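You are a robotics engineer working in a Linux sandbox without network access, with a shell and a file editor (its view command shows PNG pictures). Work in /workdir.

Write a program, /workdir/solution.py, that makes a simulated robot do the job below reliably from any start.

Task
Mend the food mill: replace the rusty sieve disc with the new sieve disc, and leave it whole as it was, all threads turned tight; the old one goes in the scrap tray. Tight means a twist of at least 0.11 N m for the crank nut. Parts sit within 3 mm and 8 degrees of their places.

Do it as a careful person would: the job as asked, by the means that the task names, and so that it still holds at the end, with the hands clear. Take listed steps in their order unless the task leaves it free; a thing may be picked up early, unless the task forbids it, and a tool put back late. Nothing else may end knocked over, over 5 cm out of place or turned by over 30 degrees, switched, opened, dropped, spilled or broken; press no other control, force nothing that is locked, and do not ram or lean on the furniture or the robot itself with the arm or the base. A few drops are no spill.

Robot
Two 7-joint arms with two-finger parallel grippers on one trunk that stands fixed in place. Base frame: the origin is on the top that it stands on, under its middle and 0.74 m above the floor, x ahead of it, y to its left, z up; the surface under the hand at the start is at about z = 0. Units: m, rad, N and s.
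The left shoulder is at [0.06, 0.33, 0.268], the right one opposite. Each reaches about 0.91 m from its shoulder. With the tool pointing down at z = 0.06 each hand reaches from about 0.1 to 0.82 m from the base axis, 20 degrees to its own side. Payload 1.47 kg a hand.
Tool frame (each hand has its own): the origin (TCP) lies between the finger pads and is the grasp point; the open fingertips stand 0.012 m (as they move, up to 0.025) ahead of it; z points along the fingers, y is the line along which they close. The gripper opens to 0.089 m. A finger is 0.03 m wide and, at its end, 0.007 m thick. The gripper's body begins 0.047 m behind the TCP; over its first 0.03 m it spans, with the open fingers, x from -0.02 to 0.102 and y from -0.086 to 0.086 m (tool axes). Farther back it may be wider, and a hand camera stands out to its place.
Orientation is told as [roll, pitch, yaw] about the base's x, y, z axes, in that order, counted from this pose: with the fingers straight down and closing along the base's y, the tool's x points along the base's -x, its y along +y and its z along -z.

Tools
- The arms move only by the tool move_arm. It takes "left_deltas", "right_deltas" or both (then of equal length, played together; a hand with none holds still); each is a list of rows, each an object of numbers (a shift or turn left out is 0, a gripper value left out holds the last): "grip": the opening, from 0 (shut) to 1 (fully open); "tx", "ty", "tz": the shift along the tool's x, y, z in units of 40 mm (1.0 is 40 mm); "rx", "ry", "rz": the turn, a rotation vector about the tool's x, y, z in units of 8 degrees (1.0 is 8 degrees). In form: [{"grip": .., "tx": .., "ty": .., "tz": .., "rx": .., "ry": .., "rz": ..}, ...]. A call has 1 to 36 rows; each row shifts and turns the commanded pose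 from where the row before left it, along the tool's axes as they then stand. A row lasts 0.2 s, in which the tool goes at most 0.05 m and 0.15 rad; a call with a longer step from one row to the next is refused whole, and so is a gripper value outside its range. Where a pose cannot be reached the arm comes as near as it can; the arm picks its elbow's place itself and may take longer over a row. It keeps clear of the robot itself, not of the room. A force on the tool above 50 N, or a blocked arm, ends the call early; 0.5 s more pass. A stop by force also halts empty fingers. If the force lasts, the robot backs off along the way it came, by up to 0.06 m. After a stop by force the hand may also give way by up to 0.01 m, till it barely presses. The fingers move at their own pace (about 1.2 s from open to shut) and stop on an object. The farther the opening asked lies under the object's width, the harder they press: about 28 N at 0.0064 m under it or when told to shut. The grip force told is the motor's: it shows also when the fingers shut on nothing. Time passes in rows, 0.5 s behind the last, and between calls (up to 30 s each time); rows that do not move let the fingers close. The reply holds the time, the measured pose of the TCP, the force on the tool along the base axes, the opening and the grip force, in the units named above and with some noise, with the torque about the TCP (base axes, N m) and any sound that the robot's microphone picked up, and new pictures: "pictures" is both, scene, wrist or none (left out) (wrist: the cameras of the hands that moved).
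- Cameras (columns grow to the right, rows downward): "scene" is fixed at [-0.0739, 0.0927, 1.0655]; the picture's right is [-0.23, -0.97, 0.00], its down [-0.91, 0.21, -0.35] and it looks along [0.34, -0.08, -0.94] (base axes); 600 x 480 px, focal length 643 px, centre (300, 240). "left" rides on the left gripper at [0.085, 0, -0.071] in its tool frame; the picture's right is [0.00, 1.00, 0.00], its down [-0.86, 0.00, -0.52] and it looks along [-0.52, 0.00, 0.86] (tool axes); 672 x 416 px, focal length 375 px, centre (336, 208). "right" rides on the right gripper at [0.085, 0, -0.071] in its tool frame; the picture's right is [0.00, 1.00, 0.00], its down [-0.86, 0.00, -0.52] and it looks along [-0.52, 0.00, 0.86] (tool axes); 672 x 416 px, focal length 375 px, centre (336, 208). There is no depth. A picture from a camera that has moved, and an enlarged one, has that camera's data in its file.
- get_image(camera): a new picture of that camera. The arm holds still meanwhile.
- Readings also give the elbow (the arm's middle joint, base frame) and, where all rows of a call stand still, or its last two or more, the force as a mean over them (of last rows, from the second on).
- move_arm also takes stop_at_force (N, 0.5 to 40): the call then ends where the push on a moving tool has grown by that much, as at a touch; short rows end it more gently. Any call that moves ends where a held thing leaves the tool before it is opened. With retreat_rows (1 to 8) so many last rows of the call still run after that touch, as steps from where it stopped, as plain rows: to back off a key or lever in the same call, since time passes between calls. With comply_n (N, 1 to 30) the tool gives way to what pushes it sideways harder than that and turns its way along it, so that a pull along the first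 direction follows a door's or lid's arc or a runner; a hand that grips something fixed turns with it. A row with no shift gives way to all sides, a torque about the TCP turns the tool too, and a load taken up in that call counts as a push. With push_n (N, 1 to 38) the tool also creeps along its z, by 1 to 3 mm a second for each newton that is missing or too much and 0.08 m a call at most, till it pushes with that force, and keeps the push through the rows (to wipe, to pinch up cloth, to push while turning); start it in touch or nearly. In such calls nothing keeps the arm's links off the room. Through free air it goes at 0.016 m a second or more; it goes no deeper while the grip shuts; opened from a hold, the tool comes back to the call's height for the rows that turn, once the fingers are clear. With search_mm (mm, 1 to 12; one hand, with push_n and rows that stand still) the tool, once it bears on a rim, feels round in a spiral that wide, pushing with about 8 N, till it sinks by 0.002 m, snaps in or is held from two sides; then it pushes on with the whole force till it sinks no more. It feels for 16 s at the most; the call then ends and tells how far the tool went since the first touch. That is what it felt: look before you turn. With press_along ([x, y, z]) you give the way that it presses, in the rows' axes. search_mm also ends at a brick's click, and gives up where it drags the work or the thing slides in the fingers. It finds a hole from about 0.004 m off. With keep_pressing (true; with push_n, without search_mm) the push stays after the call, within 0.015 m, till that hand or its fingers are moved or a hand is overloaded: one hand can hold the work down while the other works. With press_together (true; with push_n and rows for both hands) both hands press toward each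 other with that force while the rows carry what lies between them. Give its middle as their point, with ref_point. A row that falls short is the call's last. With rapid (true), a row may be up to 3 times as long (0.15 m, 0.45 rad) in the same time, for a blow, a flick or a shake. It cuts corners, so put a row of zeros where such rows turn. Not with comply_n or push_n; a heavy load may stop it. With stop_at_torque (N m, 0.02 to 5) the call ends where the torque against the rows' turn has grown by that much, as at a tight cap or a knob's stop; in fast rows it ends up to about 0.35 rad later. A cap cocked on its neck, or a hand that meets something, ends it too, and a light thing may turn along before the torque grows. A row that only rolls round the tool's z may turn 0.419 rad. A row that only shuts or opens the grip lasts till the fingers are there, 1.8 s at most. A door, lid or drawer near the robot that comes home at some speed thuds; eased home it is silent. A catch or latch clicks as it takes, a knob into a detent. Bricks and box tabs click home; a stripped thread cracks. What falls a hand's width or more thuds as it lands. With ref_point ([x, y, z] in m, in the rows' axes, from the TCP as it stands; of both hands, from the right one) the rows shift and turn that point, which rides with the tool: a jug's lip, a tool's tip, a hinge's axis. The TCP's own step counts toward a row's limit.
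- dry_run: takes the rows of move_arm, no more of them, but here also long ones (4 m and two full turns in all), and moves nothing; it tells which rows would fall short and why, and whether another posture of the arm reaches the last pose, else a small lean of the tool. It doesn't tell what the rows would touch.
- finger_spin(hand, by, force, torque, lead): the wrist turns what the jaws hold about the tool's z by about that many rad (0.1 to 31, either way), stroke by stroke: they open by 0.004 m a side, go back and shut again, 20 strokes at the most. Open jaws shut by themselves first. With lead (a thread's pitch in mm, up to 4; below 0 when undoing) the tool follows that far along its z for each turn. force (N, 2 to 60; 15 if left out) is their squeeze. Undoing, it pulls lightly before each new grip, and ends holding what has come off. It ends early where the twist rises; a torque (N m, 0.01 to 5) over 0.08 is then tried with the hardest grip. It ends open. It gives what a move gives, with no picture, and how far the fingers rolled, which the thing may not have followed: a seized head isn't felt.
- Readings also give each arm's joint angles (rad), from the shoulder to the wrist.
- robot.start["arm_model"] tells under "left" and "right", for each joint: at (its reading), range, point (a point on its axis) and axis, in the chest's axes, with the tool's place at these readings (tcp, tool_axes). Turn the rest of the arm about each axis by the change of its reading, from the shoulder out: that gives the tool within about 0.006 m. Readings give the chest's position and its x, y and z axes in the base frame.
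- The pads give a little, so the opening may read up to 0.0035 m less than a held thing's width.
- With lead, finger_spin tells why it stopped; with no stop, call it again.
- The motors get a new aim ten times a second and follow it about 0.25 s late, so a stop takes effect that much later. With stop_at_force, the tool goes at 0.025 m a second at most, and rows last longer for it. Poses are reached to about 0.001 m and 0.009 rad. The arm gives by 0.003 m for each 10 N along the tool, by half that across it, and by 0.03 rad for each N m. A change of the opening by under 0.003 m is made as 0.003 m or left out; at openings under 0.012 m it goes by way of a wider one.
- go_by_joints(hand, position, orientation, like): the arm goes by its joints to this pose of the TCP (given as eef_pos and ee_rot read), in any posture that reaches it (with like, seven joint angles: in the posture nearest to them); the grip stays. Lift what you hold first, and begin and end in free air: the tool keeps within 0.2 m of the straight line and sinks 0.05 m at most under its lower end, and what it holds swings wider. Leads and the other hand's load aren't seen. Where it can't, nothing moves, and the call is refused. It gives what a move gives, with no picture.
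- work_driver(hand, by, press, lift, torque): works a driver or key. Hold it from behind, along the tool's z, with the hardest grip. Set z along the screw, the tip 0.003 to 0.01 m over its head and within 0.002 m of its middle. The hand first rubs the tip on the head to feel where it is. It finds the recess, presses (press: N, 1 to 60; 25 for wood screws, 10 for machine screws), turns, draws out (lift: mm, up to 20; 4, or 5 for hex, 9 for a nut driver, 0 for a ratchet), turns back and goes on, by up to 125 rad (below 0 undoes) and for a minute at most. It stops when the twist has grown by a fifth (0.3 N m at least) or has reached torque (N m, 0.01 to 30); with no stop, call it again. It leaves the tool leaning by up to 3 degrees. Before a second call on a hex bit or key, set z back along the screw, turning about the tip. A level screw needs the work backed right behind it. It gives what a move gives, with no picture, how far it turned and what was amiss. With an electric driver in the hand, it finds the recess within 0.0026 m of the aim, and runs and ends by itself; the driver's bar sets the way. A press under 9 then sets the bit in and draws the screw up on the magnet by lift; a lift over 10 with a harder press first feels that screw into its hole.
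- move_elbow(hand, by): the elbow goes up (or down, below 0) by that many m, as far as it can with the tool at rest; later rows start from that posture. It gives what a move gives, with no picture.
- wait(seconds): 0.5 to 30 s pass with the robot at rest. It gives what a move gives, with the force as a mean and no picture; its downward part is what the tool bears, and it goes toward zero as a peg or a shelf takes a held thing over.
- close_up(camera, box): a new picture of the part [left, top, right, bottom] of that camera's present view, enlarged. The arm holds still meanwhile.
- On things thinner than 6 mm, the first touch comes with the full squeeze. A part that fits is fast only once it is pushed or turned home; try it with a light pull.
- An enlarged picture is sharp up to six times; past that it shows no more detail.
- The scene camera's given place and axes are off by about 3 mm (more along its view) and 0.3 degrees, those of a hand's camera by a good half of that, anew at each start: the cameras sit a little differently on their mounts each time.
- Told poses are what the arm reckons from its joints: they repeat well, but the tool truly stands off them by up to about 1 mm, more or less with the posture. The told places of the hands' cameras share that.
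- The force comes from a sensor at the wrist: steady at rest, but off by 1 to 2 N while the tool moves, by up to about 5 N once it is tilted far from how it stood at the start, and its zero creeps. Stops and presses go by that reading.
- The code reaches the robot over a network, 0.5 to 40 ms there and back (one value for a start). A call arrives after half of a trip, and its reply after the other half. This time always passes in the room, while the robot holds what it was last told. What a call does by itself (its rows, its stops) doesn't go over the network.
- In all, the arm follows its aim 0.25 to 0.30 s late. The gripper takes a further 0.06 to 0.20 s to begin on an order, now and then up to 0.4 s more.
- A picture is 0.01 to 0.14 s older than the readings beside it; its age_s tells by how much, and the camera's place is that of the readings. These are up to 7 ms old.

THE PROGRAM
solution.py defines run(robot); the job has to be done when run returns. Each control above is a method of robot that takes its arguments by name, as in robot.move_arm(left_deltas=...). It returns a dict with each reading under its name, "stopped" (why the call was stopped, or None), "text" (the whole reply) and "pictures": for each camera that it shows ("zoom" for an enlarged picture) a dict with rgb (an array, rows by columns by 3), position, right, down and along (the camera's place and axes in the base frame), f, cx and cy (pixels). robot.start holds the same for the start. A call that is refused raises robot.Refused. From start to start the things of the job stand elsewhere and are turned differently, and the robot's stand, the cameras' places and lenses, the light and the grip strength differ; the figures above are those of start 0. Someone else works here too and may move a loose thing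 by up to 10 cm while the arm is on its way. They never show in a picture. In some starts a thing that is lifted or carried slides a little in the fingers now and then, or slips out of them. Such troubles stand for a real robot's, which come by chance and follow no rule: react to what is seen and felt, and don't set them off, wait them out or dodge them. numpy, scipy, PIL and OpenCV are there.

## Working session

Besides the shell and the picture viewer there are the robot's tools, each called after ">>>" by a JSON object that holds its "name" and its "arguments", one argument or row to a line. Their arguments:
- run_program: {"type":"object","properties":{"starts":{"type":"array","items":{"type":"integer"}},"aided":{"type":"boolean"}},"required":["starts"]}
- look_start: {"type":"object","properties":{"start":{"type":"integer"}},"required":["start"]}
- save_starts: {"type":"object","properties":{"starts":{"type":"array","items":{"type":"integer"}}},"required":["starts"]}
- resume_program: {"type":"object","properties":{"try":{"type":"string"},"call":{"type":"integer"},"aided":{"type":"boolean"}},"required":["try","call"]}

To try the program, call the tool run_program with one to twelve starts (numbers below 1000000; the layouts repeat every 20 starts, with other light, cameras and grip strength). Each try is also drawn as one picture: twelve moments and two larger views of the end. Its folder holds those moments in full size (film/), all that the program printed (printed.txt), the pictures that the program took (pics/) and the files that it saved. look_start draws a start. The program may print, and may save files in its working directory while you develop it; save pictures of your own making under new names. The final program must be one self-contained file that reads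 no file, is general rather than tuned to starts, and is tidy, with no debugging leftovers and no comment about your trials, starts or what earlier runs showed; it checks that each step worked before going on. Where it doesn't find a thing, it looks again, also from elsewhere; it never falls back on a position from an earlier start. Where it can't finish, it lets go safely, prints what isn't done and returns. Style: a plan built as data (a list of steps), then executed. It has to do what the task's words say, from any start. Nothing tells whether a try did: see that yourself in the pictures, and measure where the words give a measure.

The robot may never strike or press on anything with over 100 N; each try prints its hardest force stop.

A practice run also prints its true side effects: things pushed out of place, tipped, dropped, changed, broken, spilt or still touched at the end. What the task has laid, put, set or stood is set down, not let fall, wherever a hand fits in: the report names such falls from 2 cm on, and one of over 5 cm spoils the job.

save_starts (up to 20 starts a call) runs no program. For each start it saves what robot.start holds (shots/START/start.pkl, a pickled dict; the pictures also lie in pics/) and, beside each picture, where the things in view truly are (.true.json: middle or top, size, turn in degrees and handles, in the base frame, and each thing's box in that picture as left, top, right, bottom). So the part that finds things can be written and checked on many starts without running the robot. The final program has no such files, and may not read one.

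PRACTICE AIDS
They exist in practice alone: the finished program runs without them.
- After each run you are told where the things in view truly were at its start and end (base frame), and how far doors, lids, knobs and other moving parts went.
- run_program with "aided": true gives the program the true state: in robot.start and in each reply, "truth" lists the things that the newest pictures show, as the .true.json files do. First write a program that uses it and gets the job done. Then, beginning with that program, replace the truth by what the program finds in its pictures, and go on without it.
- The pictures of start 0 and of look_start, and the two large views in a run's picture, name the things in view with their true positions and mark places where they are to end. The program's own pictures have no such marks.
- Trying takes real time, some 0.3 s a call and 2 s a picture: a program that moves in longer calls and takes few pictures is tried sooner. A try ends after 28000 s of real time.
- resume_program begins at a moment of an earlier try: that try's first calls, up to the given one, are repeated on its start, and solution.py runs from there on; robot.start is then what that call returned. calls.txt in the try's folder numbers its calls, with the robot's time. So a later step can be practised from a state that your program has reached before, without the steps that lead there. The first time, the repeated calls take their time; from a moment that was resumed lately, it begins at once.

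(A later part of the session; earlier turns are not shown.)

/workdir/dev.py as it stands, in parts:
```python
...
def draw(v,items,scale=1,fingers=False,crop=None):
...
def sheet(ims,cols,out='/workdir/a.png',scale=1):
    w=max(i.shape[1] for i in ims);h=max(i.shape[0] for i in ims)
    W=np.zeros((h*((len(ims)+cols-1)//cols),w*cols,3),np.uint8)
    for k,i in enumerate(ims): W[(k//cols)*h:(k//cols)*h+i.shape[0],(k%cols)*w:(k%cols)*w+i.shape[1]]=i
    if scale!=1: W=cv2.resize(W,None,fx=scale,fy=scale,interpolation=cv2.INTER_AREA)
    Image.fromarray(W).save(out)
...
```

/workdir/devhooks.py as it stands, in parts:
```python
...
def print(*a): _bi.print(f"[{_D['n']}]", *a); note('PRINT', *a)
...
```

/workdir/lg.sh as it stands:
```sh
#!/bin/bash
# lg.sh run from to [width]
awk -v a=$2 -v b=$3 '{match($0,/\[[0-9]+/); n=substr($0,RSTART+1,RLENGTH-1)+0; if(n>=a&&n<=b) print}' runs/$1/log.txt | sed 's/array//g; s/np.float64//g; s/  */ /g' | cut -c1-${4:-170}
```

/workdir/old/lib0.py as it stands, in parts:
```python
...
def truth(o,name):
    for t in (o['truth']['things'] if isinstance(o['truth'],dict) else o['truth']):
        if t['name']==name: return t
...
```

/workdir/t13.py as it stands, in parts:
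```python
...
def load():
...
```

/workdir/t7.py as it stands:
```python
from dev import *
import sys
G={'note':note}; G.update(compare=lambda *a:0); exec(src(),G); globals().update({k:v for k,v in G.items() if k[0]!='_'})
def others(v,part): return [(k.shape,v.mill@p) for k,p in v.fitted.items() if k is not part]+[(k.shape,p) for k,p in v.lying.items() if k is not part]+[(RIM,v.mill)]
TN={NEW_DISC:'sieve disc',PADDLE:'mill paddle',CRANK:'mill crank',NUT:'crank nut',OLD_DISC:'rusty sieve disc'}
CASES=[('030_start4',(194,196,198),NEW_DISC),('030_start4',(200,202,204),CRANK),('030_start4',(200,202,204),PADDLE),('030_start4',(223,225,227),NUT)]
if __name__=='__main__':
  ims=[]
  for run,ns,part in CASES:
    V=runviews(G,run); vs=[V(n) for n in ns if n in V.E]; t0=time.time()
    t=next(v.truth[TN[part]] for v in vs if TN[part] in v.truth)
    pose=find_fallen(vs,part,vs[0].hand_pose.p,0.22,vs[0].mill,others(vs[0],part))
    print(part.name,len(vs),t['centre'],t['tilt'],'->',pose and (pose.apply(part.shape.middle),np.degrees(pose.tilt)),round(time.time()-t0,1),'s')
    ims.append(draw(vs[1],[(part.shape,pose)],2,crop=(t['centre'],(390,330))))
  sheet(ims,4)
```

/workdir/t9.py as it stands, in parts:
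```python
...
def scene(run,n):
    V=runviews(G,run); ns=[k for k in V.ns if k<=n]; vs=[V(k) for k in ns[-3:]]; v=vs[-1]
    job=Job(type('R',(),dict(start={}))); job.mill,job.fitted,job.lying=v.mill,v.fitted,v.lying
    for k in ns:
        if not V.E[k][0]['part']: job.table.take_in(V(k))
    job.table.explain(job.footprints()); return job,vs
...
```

```bash
cd /workdir; F='truth food\|handle\|rim \|anchors\| dry \|tug\|undo \|snug\|\] do '; ./lg.sh 038_start8 160 232 150 | grep -v "$F" | head -50
```

```text
 [162 330s] chosen left 0.0528 35 0 [0.3031 0.1212 0.0436] [-0.1146 0. -0. ] 5.4004
 [162 330s] PRINT FORCED DROP rusty sieve disc 0.74
 [163 333s] PRINT SOUND thud
 [164 335s] PRINT put the rusty disc in the scrap tray: the rusty sieve disc slipped out of the fingers
 [171 346s] fallen rusty sieve disc 0.75x374@(0.316,0.080,0.014)/10 0.70x330@(0.316,0.080,0.018)/170 0.00x0@(0.385,-0.196,0.032)/0
 [177 358s] fallen rusty sieve disc 0.77x388@(0.316,0.079,0.014)/10 0.70x341@(0.316,0.080,0.018)/170 -0.22x13@(0.386,-0.196,0.032)/0
 [177 358s] truth rusty sieve disc err mm [ 0.6 -0.8 -0.2] yaw -12.9 -65.0 tilt 9.7 10 at [0.315, 0.08, 0.024]
 [178 358s] chosen left 0.0645 123 0 [0.3156 0.0847 0.0454] [ 1.5 -9.6 -0. ] 5.327
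 [184 381s] spot [0.5 0.22 0. ] 0.5139
 [185 381s] chosen left 0.0 35 0 [0.4996 0.2203 0.0323] [0.3279 0.0599 0. ] 5.3995
 [189 388s] held rusty sieve disc 0.7933 [ 0.5 0.8 -32.5] [-0.1174 0.1358 0. ] -0.0002 | 0.7872 [ 0.5 0.8 -32.5] [-0.1429 0.1224 0. ] -0.0003
 [189 388s] truth rusty sieve disc err mm [0.1 1. 0.3] yaw 21.1 -32.0 tilt 0.1 0 at [0.5, 0.219, 0.1]
 [189 388s] ground 17 17
 [190 388s] chosen left 0.0013 35 0 [0.4991 0.2201 0.0325] [0.1442 0.1069 0. ] 5.2502
 [192 395s] contact True -0.0002 0.107
 [195 399s] standing rusty sieve disc [(0.8, ([0.501, 0.219, 0. ]), 0.975)]
 [195 399s] truth rusty sieve disc err mm [ 1. 0.3 -0. ] yaw 12.5 -41.0 tilt 0.0 0 at [0.5, 0.219, 0.01]
 [195 399s] ===== put the rusty disc in the scrap tray
 [196 399s] chosen left 0.0002 126 0 [0.501 0.2193 0.032 ] [0. 0. 0.] 5.1011
 [199 402s] standing rusty sieve disc [(0.78, ([0.501, 0.219, 0. ]), 0.975)]
 [199 402s] truth rusty sieve disc err mm [ 0.8 0.2 -0. ] yaw 12.5 -41.0 tilt 0.0 0 at [0.5, 0.219, 0.01]
 [202 406s] near rusty sieve disc 0.7262 [501.2 219.8 0. ] 12.4715 [0. 0. 0.] 1
 [202 406s] truth rusty sieve disc err mm [ 1.2 0.8 -0. ] yaw 12.5 -41.0 tilt 0.0 0 at [0.5, 0.219, 0.01]
 [205 410s] chosen left 0.1895 35 0 [0.3029 0.1213 0.0369] [ 0.0573 -0.2292 -0. ] 5.1005
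 [209 416s] held rusty sieve disc 0.7442 [ -0.5 0.4 -32.6] [-0.2615 -0.0456 -0. ] 0.0 | 0.7473 [ -0.5 0.4 -32.6] [-0.2294 -0.044 0. ] 0.0
 [209 416s] truth rusty sieve disc err mm [0.9 1.3 0.2] yaw -13.7 -67.0 tilt 0.5 0 at [0.311, 0.144, 0.144]
 [209 416s] standing scrap tray [(0.73, ([0.302, 0.122, 0. ]), 1.0)]
 [209 416s] truth scrap tray err mm [0.7 2.3 0. ] yaw 0.5 -90.0 tilt 0.0 0 at [0.301, 0.12, 0.01]
 [210 416s] chosen left 0.1899 35 0 [0.3012 0.1217 0.0366] [-0.0663 0.257 0. ] 5.2524
 [213 421s] held rusty sieve disc 0.6734 [ -0.7 0.6 -32.6] [-0.2091 -0.0256 0. ] 0.0 | 0.6749 [ -0.7 0.6 -32.5] [-0.1728 -0.0249 -0. ] 0.0
 [213 421s] truth rusty sieve disc err mm [ 1.2 1.6 -0.6] yaw -5.5 -59.0 tilt 0.2 1 at [0.305, 0.145, 0.075]
 [213 421s] standing scrap tray [(0.83, ([0.302, 0.123, 0. ]), 0.9473684210526315)]
 [213 421s] truth scrap tray err mm [0.9 3.3 0. ] yaw 0.5 -90.0 tilt 0.0 0 at [0.301, 0.12, 0.01]
 [214 421s] chosen left 0.1897 35 0 [0.3012 0.1224 0.0366] [-0.0422 0.2064 0. ] 5.4032
 [220 436s] contact True 0.0001 0.0545
 [223 439s] standing rusty sieve disc [(0.77, ([0.302, 0.123, 0.004]), 0.95)]
 [223 439s] truth rusty sieve disc err mm [0.6 0.4 0. ] yaw 3.5 -50.0 tilt 0.0 0 at [0.301, 0.123, 0.014]
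 [223 439s] ===== put the new disc in
 [228 449s] chosen right 0.1103 126 0 [ 0.2069 -0.4501 0.0317] [-0. -9.7 -0. ] 3.952
 [232 458s] standing new sieve disc [(0.83, ([ 0.209, -0.449, 0. ]), 1.0)]
 [232 458s] truth new sieve disc err mm [-0.4 1. 0. ] yaw 0.0 -15.0 tilt 0.0 0 at [0.209, -0.45, 0.01]
```

```bash
cd /workdir && F='truth food\|handle\|rim \|anchors\|undo \|snug\|\] do '; ./lg.sh 038_start3 735 806 190 | grep -v "$F" | head -50
```

```text
 [738 1476s] standing crank nut [(0.56, ([ 0.29 , -0.261, 0. ]), 1.0)]
 [738 1476s] truth crank nut err mm [-0.1 0.4 -0.5] yaw 127.5 -95.0 tilt 0.0 0 at [0.29, -0.261, 0.009]
 [742 1481s] near crank nut 0.5785 [ 289.8 -260.8 0. ] 127.503 [0. 0. 0.] 1
 [742 1481s] truth crank nut err mm [-0.2 0.2 -0.5] yaw 127.5 -95.0 tilt 0.0 0 at [0.29, -0.261, 0.009]
 [746 1490s] held crank nut 0.7123 [ -0.5 0.3 -27.7] [ 0.0168 -0.2555 0. ] -0.0002 | 0.7073 [ -0.3 0.3 -27.8] [ 0.1202 -0.4485 -0. ] -0.0005
 [746 1490s] truth crank nut err mm [-0.2 -0.1 -0.1] yaw 0.4 138.0 tilt 0.4 0 at [0.22, -0.087, 0.156]
 [748 1494s] nut on post [ 0.2208 -0.0876 0.116 ] [-0.7, -0.1, 0.3]
 [748 1494s] first stroke [ 0.2208 -0.0876 0.116 ] [-0.7, -0.1, 0.3] 2.658
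 [749 1496s] tug 0.1446 [0.2, 0.3, 0.1] 0.1
 [750 1497s] tug 0.1456 [-0.2, 0.3, 0.0] 0.1
 [751 1498s] tug 0.1464 [-0.2, 0.1, 0.0] 0.1
 [752 1500s] tug 0.1473 [0.0, 0.1, 0.0] 0.1
 [753 1501s] tug 0.1483 [-0.1, 0.2, 0.0] 0.1
 [754 1502s] tug 0.1503 [-0.1, 0.3, 0.2] 0.1
 [754 1502s] PRINT start the crank nut on its thread: the thread does not take
 [755 1504s] spot [ 0.34 -0.33 0. ] 0.3039
 [756 1504s] chosen right 0.0 35 0 [ 0.3407 -0.3297 0.0277] [0.0943 0.238 0. ] 5.401
 [760 1511s] held crank nut 0.7072 [ -0.8 0.6 -27.8] [ 0.13 -0.4742 -0. ] -0.0002 | 0.7056 [ -0.4 0.5 -28.1] [ 0.2454 -0.7149 -0. ] -0.0004
 [760 1511s] truth crank nut err mm [-1. 0.3 -0.3] yaw 24.9 163.0 tilt 0.1 0 at [0.341, -0.33, 0.099]
 [760 1511s] ground 96 96
 [761 1511s] chosen right 0.0004 35 0 [ 0.3405 -0.3289 0.0277] [ 0.0856 0.4841 -0. ] 4.6539
 [767 1526s] contact True -0.0002 0.0428
 [770 1529s] standing crank nut [(0.66, ([ 0.34, -0.33, 0. ]), 1.0)]
 [770 1529s] truth crank nut err mm [-0.9 0.4 -0.5] yaw 68.0 -154.0 tilt 0.0 0 at [0.341, -0.33, 0.009]
 [770 1529s] ===== start the crank nut on its thread
 [771 1529s] chosen right 0.0004 126 0 [ 0.3401 -0.3296 0.0275] [ 0. 0. -0.] 4.051
 [776 1539s] standing crank nut [(0.62, ([ 0.34, -0.33, 0. ]), 1.0)]
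 [776 1539s] truth crank nut err mm [-0.7 0.4 -0.5] yaw 68.0 -154.0 tilt 0.0 0 at [0.341, -0.33, 0.009]
 [779 1543s] near crank nut 0.612 [ 339.8 -329.9 0. ] 67.9716 [0. 0. 0.] 1
 [779 1543s] truth crank nut err mm [-1.2 0.1 -0.5] yaw 68.0 -154.0 tilt 0.0 0 at [0.341, -0.33, 0.009]
 [783 1556s] PRINT start the crank nut on its thread: go_by_joints was refused: it found no way there; nothing moved
 [783 1556s] spot [ 0.34 -0.33 0. ] 0.3039
 [784 1556s] chosen right 0.0 35 0 [ 0.3397 -0.33 0.0277] [ 0.4011 0.1146 -0. ] 0.9001
 [788 1563s] held crank nut 0.6799 [ -0.7 -0.2 -27.8] [-0.3796 -0.2133 0. ] 0.0011 | 0.6806 [ -0.1 -0.2 -28.3] [-0.1156 -0.3762 0. ] 0.0001
 [788 1563s] truth crank nut err mm [-0.8 0.3 0.1] yaw -111.4 26.0 tilt 0.7 0 at [0.34, -0.33, 0.099]
 [788 1563s] ground 96 96
 [789 1563s] chosen right 0.0 35 0 [ 0.3404 -0.3304 0.0278] [ 0.3759 -0.2196 -0. ] 0.8984
 [791 1570s] contact True -0.0004 0.2027
 [794 1573s] standing crank nut [(0.6, ([ 0.341, -0.329, 0. ]), 1.0)]
 [794 1573s] truth crank nut err mm [-0.2 0.2 -0.5] yaw -111.1 26.0 tilt 0.0 0 at [0.341, -0.329, 0.009]
 [794 1573s] ===== start the crank nut on its thread
 [795 1573s] chosen right 0.0001 126 0 [ 0.3408 -0.3288 0.0275] [ 0. 0. -0.] 0.8965
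 [798 1576s] standing crank nut [(0.59, ([ 0.34 , -0.329, 0. ]), 1.0)]
 [798 1576s] truth crank nut err mm [-0.6 0.1 -0.5] yaw -111.1 26.0 tilt 0.0 0 at [0.341, -0.329, 0.009]
 [801 1580s] near crank nut 0.5423 [ 340.4 -329.1 0. ] -111.132 [0. 0. 0.] 1
 [801 1580s] truth crank nut err mm [-0.6 -0.1 -0.5] yaw -111.1 26.0 tilt 0.0 0 at [0.341, -0.329, 0.009]
 [805 1588s] PRINT start the crank nut on its thread: go_by_joints was refused: it found no way there; nothing moved
 [805 1588s] spot [ 0.34 -0.33 0. ] 0.3039
 [806 1588s] chosen right 0.0 35 0 [ 0.3401 -0.3303 0.0279] [ 0.2292 -0.0573 -0. ] 0.8988
```

```bash
cd /workdir && cat > joints.py <<'E'
import pickle,sys,numpy as np
from scipy.spatial.transform import Rotation
np.set_printoptions(suppress=True,precision=2,linewidth=200)
for a in sys.argv[1:]:
    run,lo,hi=a.split(':'); last=None
    for v in pickle.load(open(f'runs/{run}/views.pkl','rb')):
        if int(lo)<=v['n']<=int(hi):
            p,R=v['pose']; side=1 if v['hand']=='left' else -1; yaw=np.arctan2(R[1,0]-R[0,1],R[0,0]+R[1,1]); b=np.arctan2(p[1]-.33*side,p[0]-.06); roll=(side*(yaw-b))%(2*np.pi)
            off=(v['joints'][6]-roll+2*np.pi)%(2*np.pi)-np.pi
            if last is None or abs(off-last)>0.25: print(v['n'],v['hand'],p.round(2),'tilt %.2f roll %.2f off %.2f'%(np.arccos(min(1,R[2,2])),roll,off),np.array(v['joints'])); last=off
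E
python3 joints.py 038_start3:0:830 | tail -32; python3 joints.py 037_start43:0:830
```

```text
253 right [ 0.53 -0.47  0.24] tilt 0.15 roll 1.30 off 0.10 [ 1.6  -0.29 -1.84  1.89 -0.14  1.21 -1.74]
255 right [ 0.53 -0.47  0.24] tilt 0.15 roll 3.10 off -0.24 [ 1.42  0.26 -1.8   2.09  0.33  0.98 -0.28]
262 right [ 0.22 -0.09  0.18] tilt 0.01 roll 4.36 off -0.85 [ 2.85  1.26 -2.13  2.63  0.95  1.55  0.37]
279 right [0.17 0.11 0.13] tilt 0.01 roll 1.94 off -0.56 [ 2.72  0.65 -1.53  2.2   0.78  1.05 -1.76]
292 left [ 0.22 -0.09  0.18] tilt 0.01 roll 5.42 off 0.00 [ 0.54  0.    0.67  2.2  -0.    0.95  2.28]
343 left [0.31 0.22 0.24] tilt 0.15 roll 1.30 off 0.38 [ 1.2  -0.92 -0.69  2.57 -0.38  1.37 -1.46]
356 left [0.46 0.42 0.12] tilt 0.01 roll 5.40 off -0.00 [-0.45 -0.04  0.23  2.41  0.01  0.77  2.25]
403 right [ 0.3  -0.35  0.1 ] tilt 0.00 roll 1.11 off -0.61 [ 2.26  0.9  -2.2   2.94  0.83  1.03 -2.64]
441 right [0.12 0.05 0.24] tilt 0.15 roll 3.10 off -0.88 [ 2.97  1.29 -2.12  2.33  1.11  1.66 -0.92]
461 right [ 0.31 -0.34  0.15] tilt 0.46 roll 2.43 off -0.43 [ 1.99  0.95 -1.94  2.56  0.49  1.41 -1.13]
475 right [ 0.32 -0.35  0.24] tilt 0.15 roll 3.10 off -0.75 [ 2.03  1.28 -2.46  2.69  0.75  1.53 -0.79]
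485 right [ 0.3  -0.35  0.08] tilt 0.00 roll 3.96 off -1.01 [ 1.76  1.98 -1.84  2.87  1.42  2.04 -0.19]
502 right [ 0.3  -0.35  0.15] tilt 0.00 roll 1.94 off -0.72 [ 2.09  1.19 -2.25  2.83  0.82  1.39 -1.92]
515 right [ 0.22 -0.09  0.21] tilt 0.01 roll 4.44 off -1.04 [ 2.58  1.59 -2.23  2.52  1.03  1.94  0.26]
531 right [ 0.53 -0.47  0.1 ] tilt 0.00 roll 2.47 off 0.36 [ 1.91 -0.44 -2.14  2.12 -0.51  0.84 -0.3 ]
542 right [ 0.22 -0.09  0.17] tilt 0.00 roll 2.98 off -0.87 [ 2.81  1.3  -2.11  2.62  0.97  1.59 -1.03]
564 right [ 0.39 -0.44  0.1 ] tilt 0.01 roll 1.96 off -0.44 [ 1.69  0.44 -1.96  2.63  0.59  0.78 -1.62]
574 right [ 0.24 -0.12  0.24] tilt 0.15 roll 1.30 off -0.74 [ 2.86  0.97 -2.39  2.51  0.68  1.59 -2.58]
576 right [ 0.24 -0.12  0.24] tilt 0.15 roll 3.10 off -1.00 [ 2.58  1.55 -2.37  2.61  0.98  1.86 -1.04]
597 right [ 0.36 -0.34  0.12] tilt 0.01 roll 2.05 off -0.70 [ 2.    0.91 -2.04  2.73  0.9   1.13 -1.79]
612 right [ 0.24 -0.12  0.24] tilt 0.15 roll 3.10 off -1.01 [ 2.57  1.57 -2.37  2.61  0.98  1.87 -1.05]
634 right [ 0.46 -0.47  0.24] tilt 0.15 roll 1.30 off -0.25 [ 1.83  0.18 -2.29  2.13  0.3   1.22 -2.09]
638 right [ 0.46 -0.47  0.24] tilt 0.15 roll 4.90 off -0.60 [ 1.22  0.96 -1.9   2.09  0.74  1.45  1.15]
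661 right [ 0.47 -0.5   0.12] tilt 0.00 roll 3.17 off 0.12 [ 1.71 -0.13 -2.09  2.3  -0.16  0.78  0.15]
664 right [ 0.47 -0.5   0.24] tilt 0.15 roll 4.90 off -0.21 [ 1.35  0.4  -1.82  2.08  0.27  1.19  1.55]
678 right [ 0.38 -0.54  0.24] tilt 0.15 roll 3.10 off -0.47 [ 1.58  0.66 -2.3   2.42  0.58  1.11 -0.51]
691 right [ 0.38 -0.54  0.12] tilt 0.00 roll 2.01 off -0.16 [ 1.67  0.19 -2.24  2.51  0.21  0.76 -1.3 ]
702 right [ 0.22 -0.09  0.21] tilt 0.01 roll 3.19 off -0.93 [ 2.71  1.4  -2.2   2.54  0.95  1.76 -0.88]
715 right [ 0.33 -0.34  0.1 ] tilt 0.00 roll 1.31 off -0.56 [ 2.24  0.72 -2.17  2.85  0.76  0.91 -2.4 ]
722 right [ 0.22 -0.09  0.17] tilt 0.01 roll 2.88 off -0.92 [ 2.76  1.38 -2.11  2.61  1.01  1.67 -1.18]
770 right [ 0.34 -0.33  0.1 ] tilt 0.01 roll 4.66 off -0.63 [ 2.16  0.8  -2.06  2.81  0.85  0.98  0.89]
823 right [ 0.34 -0.33  0.03] tilt 0.01 roll 0.89 off -0.35 [ 2.26  0.24 -2.13  2.9   0.51  0.43 -2.6 ]
3 left [0.38 0.3  0.42] tilt 0.45 roll 0.50 off -0.03 [ 0.42 -0.14 -0.41  1.61  0.14  2.07 -2.67]
8 right [ 0.38 -0.3   0.42] tilt 0.45 roll 0.50 off 0.28 [ 1.4  -0.42 -1.1   1.61 -0.06  2.05 -2.36]
14 right [ 0.22 -0.09  0.18] tilt 0.01 roll 2.34 off 0.02 [ 1.03 -0.57 -0.05  2.72 -0.03  1.   -0.78]
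18 right [ 0.23 -0.09  0.18] tilt 0.00 roll 5.45 off -0.34 [ 0.37 -0.66  0.57  2.7   0.39  1.06  1.97]
81 right [ 0.38 -0.25  0.12] tilt 0.00 roll 1.05 off 0.20 [ 0.79 -0.34 -0.56  2.69 -0.26  0.77 -1.89]
91 right [ 0.22 -0.09  0.18] tilt 0.01 roll 2.89 off -0.10 [ 0.79 -0.58  0.18  2.71  0.12  1.02 -0.35]
102 right [ 0.44 -0.37  0.12] tilt 0.01 roll 0.81 off 0.17 [ 0.79 -0.17 -0.88  2.5  -0.21  0.77 -2.17]
122 right [ 0.24 -0.53  0.15] tilt 0.00 roll 1.20 off 0.59 [ 0.04 -0.92 -0.85  2.77 -0.7   1.19 -1.35]
132 left [ 0.22 -0.09  0.24] tilt 0.00 roll 0.80 off -0.02 [ 0.87 -0.08  0.32  2.09  0.03  1.12 -2.37]
193 right [ 0.24 -0.53  0.12] tilt 0.01 roll 2.12 off 0.37 [-0.24 -0.65 -0.65  2.85 -0.48  0.9  -0.65]
200 right [ 0.22 -0.09  0.21] tilt 0.01 roll 1.84 off -0.02 [ 0.93 -0.61  0.03  2.64  0.02  1.12 -1.32]
```

```bash
cd /workdir && F='truth food\|handle\|rim \|anchors\|undo \|snug\|\] do \|tug\| dry'; ./lg.sh 038_start5 473 1030 140 | grep -v "$F" | grep "fallen\|PRINT\|none\|chosen\|STOP\|truth crank nut\|touched" | awk 'NR<=44' | cut -c1-135
```

```text
 [473 907s] PRINT FORCED DROP crank nut 0.88
 [475 910s] PRINT start the crank nut on its thread: the crank nut slipped out of the fingers
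 [482 922s] fallen crank nut 0.00x0@(0.331,-0.042,0.012)/70 0.00x0@(0.335,-0.033,0.012)/71 0.00x0@(0.316,-0.036,0.018)/110
 [489 943s] fallen crank nut 0.29x188@(0.401,-0.123,0.042)/88 0.28x182@(0.386,-0.123,0.039)/92 0.18x250@(0.384,-0.118,0.063)/92
 [495 962s] fallen crank nut 0.20x220@(0.413,-0.123,0.048)/80 0.14x280@(0.392,-0.119,0.055)/109 0.13x114@(0.351,-0.026,0.036)/65
 [501 982s] fallen crank nut 0.29x298@(0.399,-0.124,0.050)/91 0.26x316@(0.409,-0.116,0.045)/62 0.25x304@(0.403,-0.116,0.047)/34
 [507 1000s] fallen crank nut 0.20x256@(0.399,-0.125,0.049)/90 0.15x314@(0.409,-0.120,0.063)/56 0.14x212@(0.329,-0.043,0.053)/114
 [513 1020s] fallen crank nut 0.33x258@(0.400,-0.122,0.042)/95 0.29x244@(0.402,-0.102,0.042)/85 0.27x268@(0.394,-0.110,0.050)/136
 [519 1038s] fallen crank nut 0.15x228@(0.413,-0.127,0.058)/80 0.15x256@(0.396,-0.121,0.059)/94 0.13x132@(0.349,-0.031,0.038)/63
 [529 1068s] fallen crank nut 0.42x148@(0.494,0.610,0.018)/112 0.43x138@(0.445,0.610,0.019)/112 0.42x138@(0.455,0.610,0.018)/112
 [543 1101s] fallen crank nut 0.29x82@(0.601,0.623,0.013)/82 0.22x50@(0.602,0.606,0.015)/98 0.19x74@(0.587,0.623,0.013)/82
 [558 1134s] fallen crank nut 0.00x0@(0.398,-0.066,0.109)/0 0.00x0@(0.398,-0.066,0.126)/180 -0.40x40@(0.601,0.607,0.016)/95
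 [568 1155s] fallen crank nut 0.51x140@(0.801,-0.505,0.017)/107 0.51x136@(0.801,-0.524,0.018)/107 0.44x142@(0.802,-0.492,0.017)/106
 [583 1185s] fallen crank nut 0.40x128@(0.784,-0.516,0.012)/70 0.35x108@(0.800,-0.514,0.017)/112 0.31x98@(0.784,-0.524,0.011)/68
 [583 1185s] truth crank nut err mm [ 383.9 -398.6 -28.8] yaw 1.5 173.0 tilt 70.1 90 at [0.4, -0.117, 0.049]
 [583 1185s] none right 0 0 0
 [584 1185s] chosen right 3.5762 276 0 [ 0.7763 -0.513 0.0319] [ 7.5 61.7 0. ] 2.8756
 [587 1196s] STOP move_arm stopped in row 3 (right hand): the force on the tool passed its limit at 50 N (the readings are from after t
 [587 1196s] PRINT start the crank nut on its thread: stopped in row 3 (right hand): the force on the tool passed its limit at 50 N (th
 [602 1220s] fallen crank nut 0.23x154@(0.803,-0.397,0.015)/92 0.21x144@(0.803,-0.445,0.016)/94 0.16x148@(0.803,-0.417,0.015)/94
 [617 1246s] fallen crank nut 0.18x122@(0.806,-0.394,0.013)/93 0.17x114@(0.806,-0.409,0.012)/93 0.14x122@(0.800,-0.417,0.019)/109
 [626 1262s] fallen crank nut 0.38x146@(0.785,-0.365,0.012)/82 0.28x242@(0.786,-0.540,0.012)/80 0.38x134@(0.802,-0.363,0.016)/98
 [641 1289s] fallen crank nut 0.16x122@(0.801,-0.364,0.016)/108 0.00x0@(0.398,-0.066,0.109)/0 0.00x0@(0.398,-0.066,0.126)/180
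 [649 1307s] fallen crank nut 0.26x336@(0.394,-0.111,0.061)/146 0.27x318@(0.398,-0.124,0.052)/91 0.25x296@(0.402,-0.116,0.048)/35
 [655 1325s] fallen crank nut 0.21x262@(0.399,-0.125,0.049)/90 0.16x300@(0.396,-0.119,0.042)/50 0.15x238@(0.414,-0.124,0.051)/83
 [661 1343s] fallen crank nut 0.24x146@(0.370,-0.089,0.042)/57 0.33x54@(0.583,-0.114,0.021)/118 0.29x48@(0.583,-0.124,0.021)/118
 [667 1360s] fallen crank nut 0.20x326@(0.407,-0.115,0.048)/56 0.19x318@(0.391,-0.116,0.063)/118 0.15x282@(0.387,-0.120,0.051)/102
 [677 1388s] fallen crank nut 0.41x150@(0.496,0.610,0.018)/113 0.40x144@(0.480,0.610,0.019)/112 0.32x136@(0.497,0.593,0.012)/65
 [691 1419s] fallen crank nut 0.24x76@(0.606,0.623,0.014)/82 0.23x78@(0.597,0.623,0.013)/82 0.14x44@(0.607,0.606,0.016)/98
 [706 1452s] fallen crank nut 0.00x0@(0.398,-0.067,0.109)/0 0.00x0@(0.398,-0.067,0.126)/180 -0.30x46@(0.606,0.606,0.016)/94
 [716 1472s] fallen crank nut 0.51x132@(0.802,-0.445,0.018)/107 0.50x126@(0.801,-0.360,0.017)/107 0.47x132@(0.802,-0.417,0.018)/107
 [731 1501s] fallen crank nut 0.24x124@(0.799,-0.337,0.019)/109 0.22x124@(0.800,-0.362,0.018)/109 0.17x128@(0.800,-0.445,0.019)/110
 [746 1531s] fallen crank nut 0.26x130@(0.806,-0.391,0.012)/93 0.21x124@(0.800,-0.359,0.019)/108 0.20x116@(0.801,-0.377,0.018)/108
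 [761 1559s] fallen crank nut 0.18x110@(0.806,-0.330,0.011)/93 0.16x110@(0.799,-0.330,0.019)/108 0.15x116@(0.806,-0.415,0.013)/93
 [771 1582s] fallen crank nut 0.27x82@(0.756,0.607,0.020)/122 0.21x102@(0.436,-0.065,0.055)/50 0.20x106@(0.425,-0.072,0.065)/129
 [786 1617s] fallen crank nut 0.00x0@(0.398,-0.067,0.109)/0 0.00x0@(0.398,-0.067,0.126)/180 -0.39x148@(0.755,0.594,0.012)/60
 [796 1636s] fallen crank nut 0.29x146@(0.480,-0.657,0.013)/85 0.28x142@(0.480,-0.675,0.014)/93 0.26x132@(0.435,-0.676,0.015)/91
 [811 1667s] fallen crank nut 0.19x92@(0.523,-0.680,0.013)/80 0.00x0@(0.398,-0.067,0.109)/0 0.00x0@(0.398,-0.067,0.126)/180
 [821 1687s] fallen crank nut 0.20x110@(0.337,0.602,0.016)/98 0.00x0@(0.784,-0.516,0.012)/70 0.00x0@(0.398,-0.067,0.109)/0
 [836 1715s] fallen crank nut 0.41x76@(0.413,0.623,0.013)/83 0.36x72@(0.390,0.623,0.013)/83 0.36x66@(0.351,0.623,0.013)/83
 [851 1744s] fallen crank nut 0.00x0@(0.398,-0.067,0.109)/0 0.00x0@(0.403,0.626,0.013)/79 0.00x0@(0.383,0.626,0.013)/79
 [851 1744s] truth crank nut err mm [-1. -8.3 8. ] yaw 163.8 173.0 tilt 90.5 90 at [0.4, -0.117, 0.049]
 [855 1753s] none right 0 0 0
 [855 1753s] none left 0 0 0
```

```bash
cd /workdir && export OMP_NUM_THREADS=1 OPENBLAS_NUM_THREADS=1; time python3 t9.py 038_start5:489,495,519,543,583,649 038_start3:92,98,578,584,614,620 w=190 cols=2 | cut -c1-190; grep -h "fallen crank nut" runs/038_start3/log.txt runs/038_start9/log.txt | cut -c1-150
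```

```text
0 038_5 489 crank z0.42 d0.05 t90 -> err 12 | [25368, 165] 9s 0.29x184@(0.402,-0.123,0.040)/90 0.21x256@(0.385,-0.121,0.047)/85 0.18x236@(0.402,-0.121,0.049)/97
1 038_5 495 crank z0.24 d0.01 t90 -> err 12 | [22556, 80] 8s 0.19x230@(0.414,-0.126,0.056)/79 0.17x318@(0.410,-0.120,0.061)/55 0.14x236@(0.335,-0.035,0.057)/114
2 038_5 519 crank z0.24 d0.0 t90 -> err 11 | [20636, 93] 8s 0.17x240@(0.413,-0.126,0.055)/80 -0.02x16@(0.422,-0.130,0.014)/86 -0.02x18@(0.407,-0.122,0.015)/94
3 038_5 543 crank z0.24 d0.73 t90 -> err 759 | [0, 22] 2s 0.32x80@(0.599,0.623,0.013)/82 0.23x74@(0.589,0.623,0.012)/82 0.21x48@(0.599,0.606,0.015)/98
4 038_5 583 crank z0.24 d0.46 t90 -> err 568 | [0, 74] 2s 0.34x94@(0.799,-0.528,0.019)/112 0.29x118@(0.784,-0.515,0.011)/68 0.28x110@(0.784,-0.523,0.012)/68
5 038_5 649 crank z0.42 d0.2 t90 -> err 6 | [17119, 66] 7s 0.26x336@(0.394,-0.111,0.061)/146 0.27x318@(0.398,-0.124,0.052)/91 0.25x296@(0.402,-0.116,0.048)/35
6 038_3 578 crank z0.24 d0.0 t0 -> err 2 | [19317, 100] 6s 0.51x276@(0.235,-0.119,0.034)/6 0.32x300@(0.237,-0.119,0.052)/178 -0.01x8@(0.247,-0.131,0.016)/98
7 038_3 614 crank z0.24 d0.0 t0 -> err 1 | [18205, 85] 6s 0.52x314@(0.236,-0.119,0.036)/3 0.34x362@(0.237,-0.120,0.055)/177 0.01x12@(0.256,-0.138,0.014)/83
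  [93 184s] fallen crank nut 0.48x320@(0.198,-0.232,0.013)/91 0.47x306@(0.183,-0.220,0.012)/84 0.00x0@(0.284,-0.043,0.115)/128
  [99 199s] fallen crank nut 0.36x308@(0.199,-0.232,0.013)/91 0.26x350@(0.186,-0.221,0.013)/80 0.04x14@(0.270,-0.007,0.113)/112
  [154 335s] fallen crank nut 0.57x366@(0.388,-0.435,0.008)/56 0.29x356@(0.385,-0.450,0.017)/129 0.00x0@(0.220,-0.089,0.109)/0
  [181 400s] fallen crank nut 0.70x324@(0.387,-0.437,0.000)/2 0.52x370@(0.387,-0.436,0.019)/177 0.32x326@(0.390,-0.438,0.009)/3
  [578 1155s] fallen crank nut 0.51x270@(0.237,-0.118,0.035)/5 0.32x312@(0.237,-0.119,0.053)/175 -0.00x16@(0.247,-0.136,0.013)/78
  [614 1235s] fallen crank nut 0.52x324@(0.236,-0.119,0.036)/4 0.32x354@(0.237,-0.119,0.054)/176 -0.10x8@(0.248,-0.130,0.013)/79
  [92 184s] fallen crank nut 0.36x282@(0.306,-0.274,0.014)/90 0.34x314@(0.289,-0.265,0.014)/85 0.28x302@(0.302,-0.272,0.006)/38
  [98 199s] fallen crank nut 0.28x288@(0.306,-0.275,0.014)/90 0.17x278@(0.291,-0.265,0.015)/93 0.00x0@(0.314,-0.069,0.109)/0
  [149 325s] fallen crank nut 0.72x330@(0.426,-0.392,0.000)/2 0.52x380@(0.426,-0.391,0.019)/177 0.00x0@(0.313,-0.070,0.109)/0
real	0m39.327s
user	1m8.365s
sys	0m1.147s
```

View /workdir/a.png

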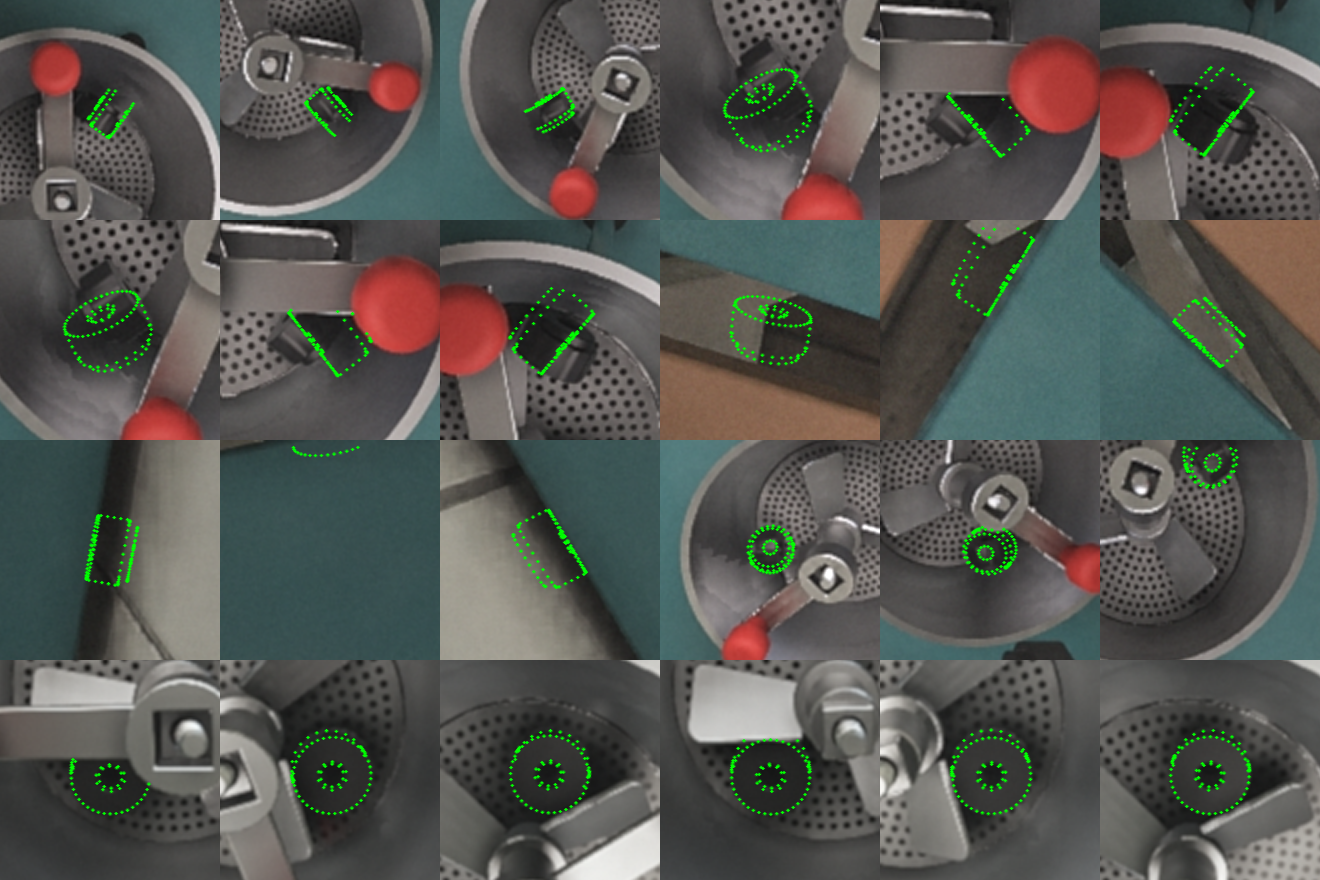

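```bash
cd /workdir && export OMP_NUM_THREADS=1 OPENBLAS_NUM_THREADS=1; cat > t17.py <<'E'
from t9 import *
ims=[]
for run,n in (('038_start3',99),('038_start9',98),('034_start21',93),('034_start12',121)):
    job,vs=scene(run,n); t=next(v.truth['crank nut'] for v in vs if 'crank nut' in v.truth); print(t)
    for v in vs:
        v.rgb=(255*(v.rgb/255)**0.55).astype(np.uint8); ims.append(draw(v,[],4,crop=(t['centre'],(300,300))))
sheet(ims,4)
E
python3 t17.py
```

```text
{'name': 'crank nut', 'centre': [0.193, -0.227, 0.014], 'size': [0.03, 0.03, 0.017], 'yaw': -127.0, 'tilt': 90, 'foot_top_z': [-0.006, 0.033]}
{'name': 'crank nut', 'centre': [0.298, -0.27, 0.014], 'size': [0.03, 0.03, 0.017], 'yaw': -121.0, 'tilt': 90, 'foot_top_z': [-0.006, 0.033]}
{'name': 'crank nut', 'centre': [0.347, 0.17, 0.014], 'size': [0.03, 0.03, 0.017], 'yaw': -147.0, 'tilt': 90, 'foot_top_z': [-0.006, 0.033]}
{'name': 'crank nut', 'centre': [0.45, -0.318, 0.018], 'size': [0.03, 0.03, 0.017], 'yaw': -109.0, 'tilt': 90, 'foot_top_z': [-0.002, 0.037]}
```

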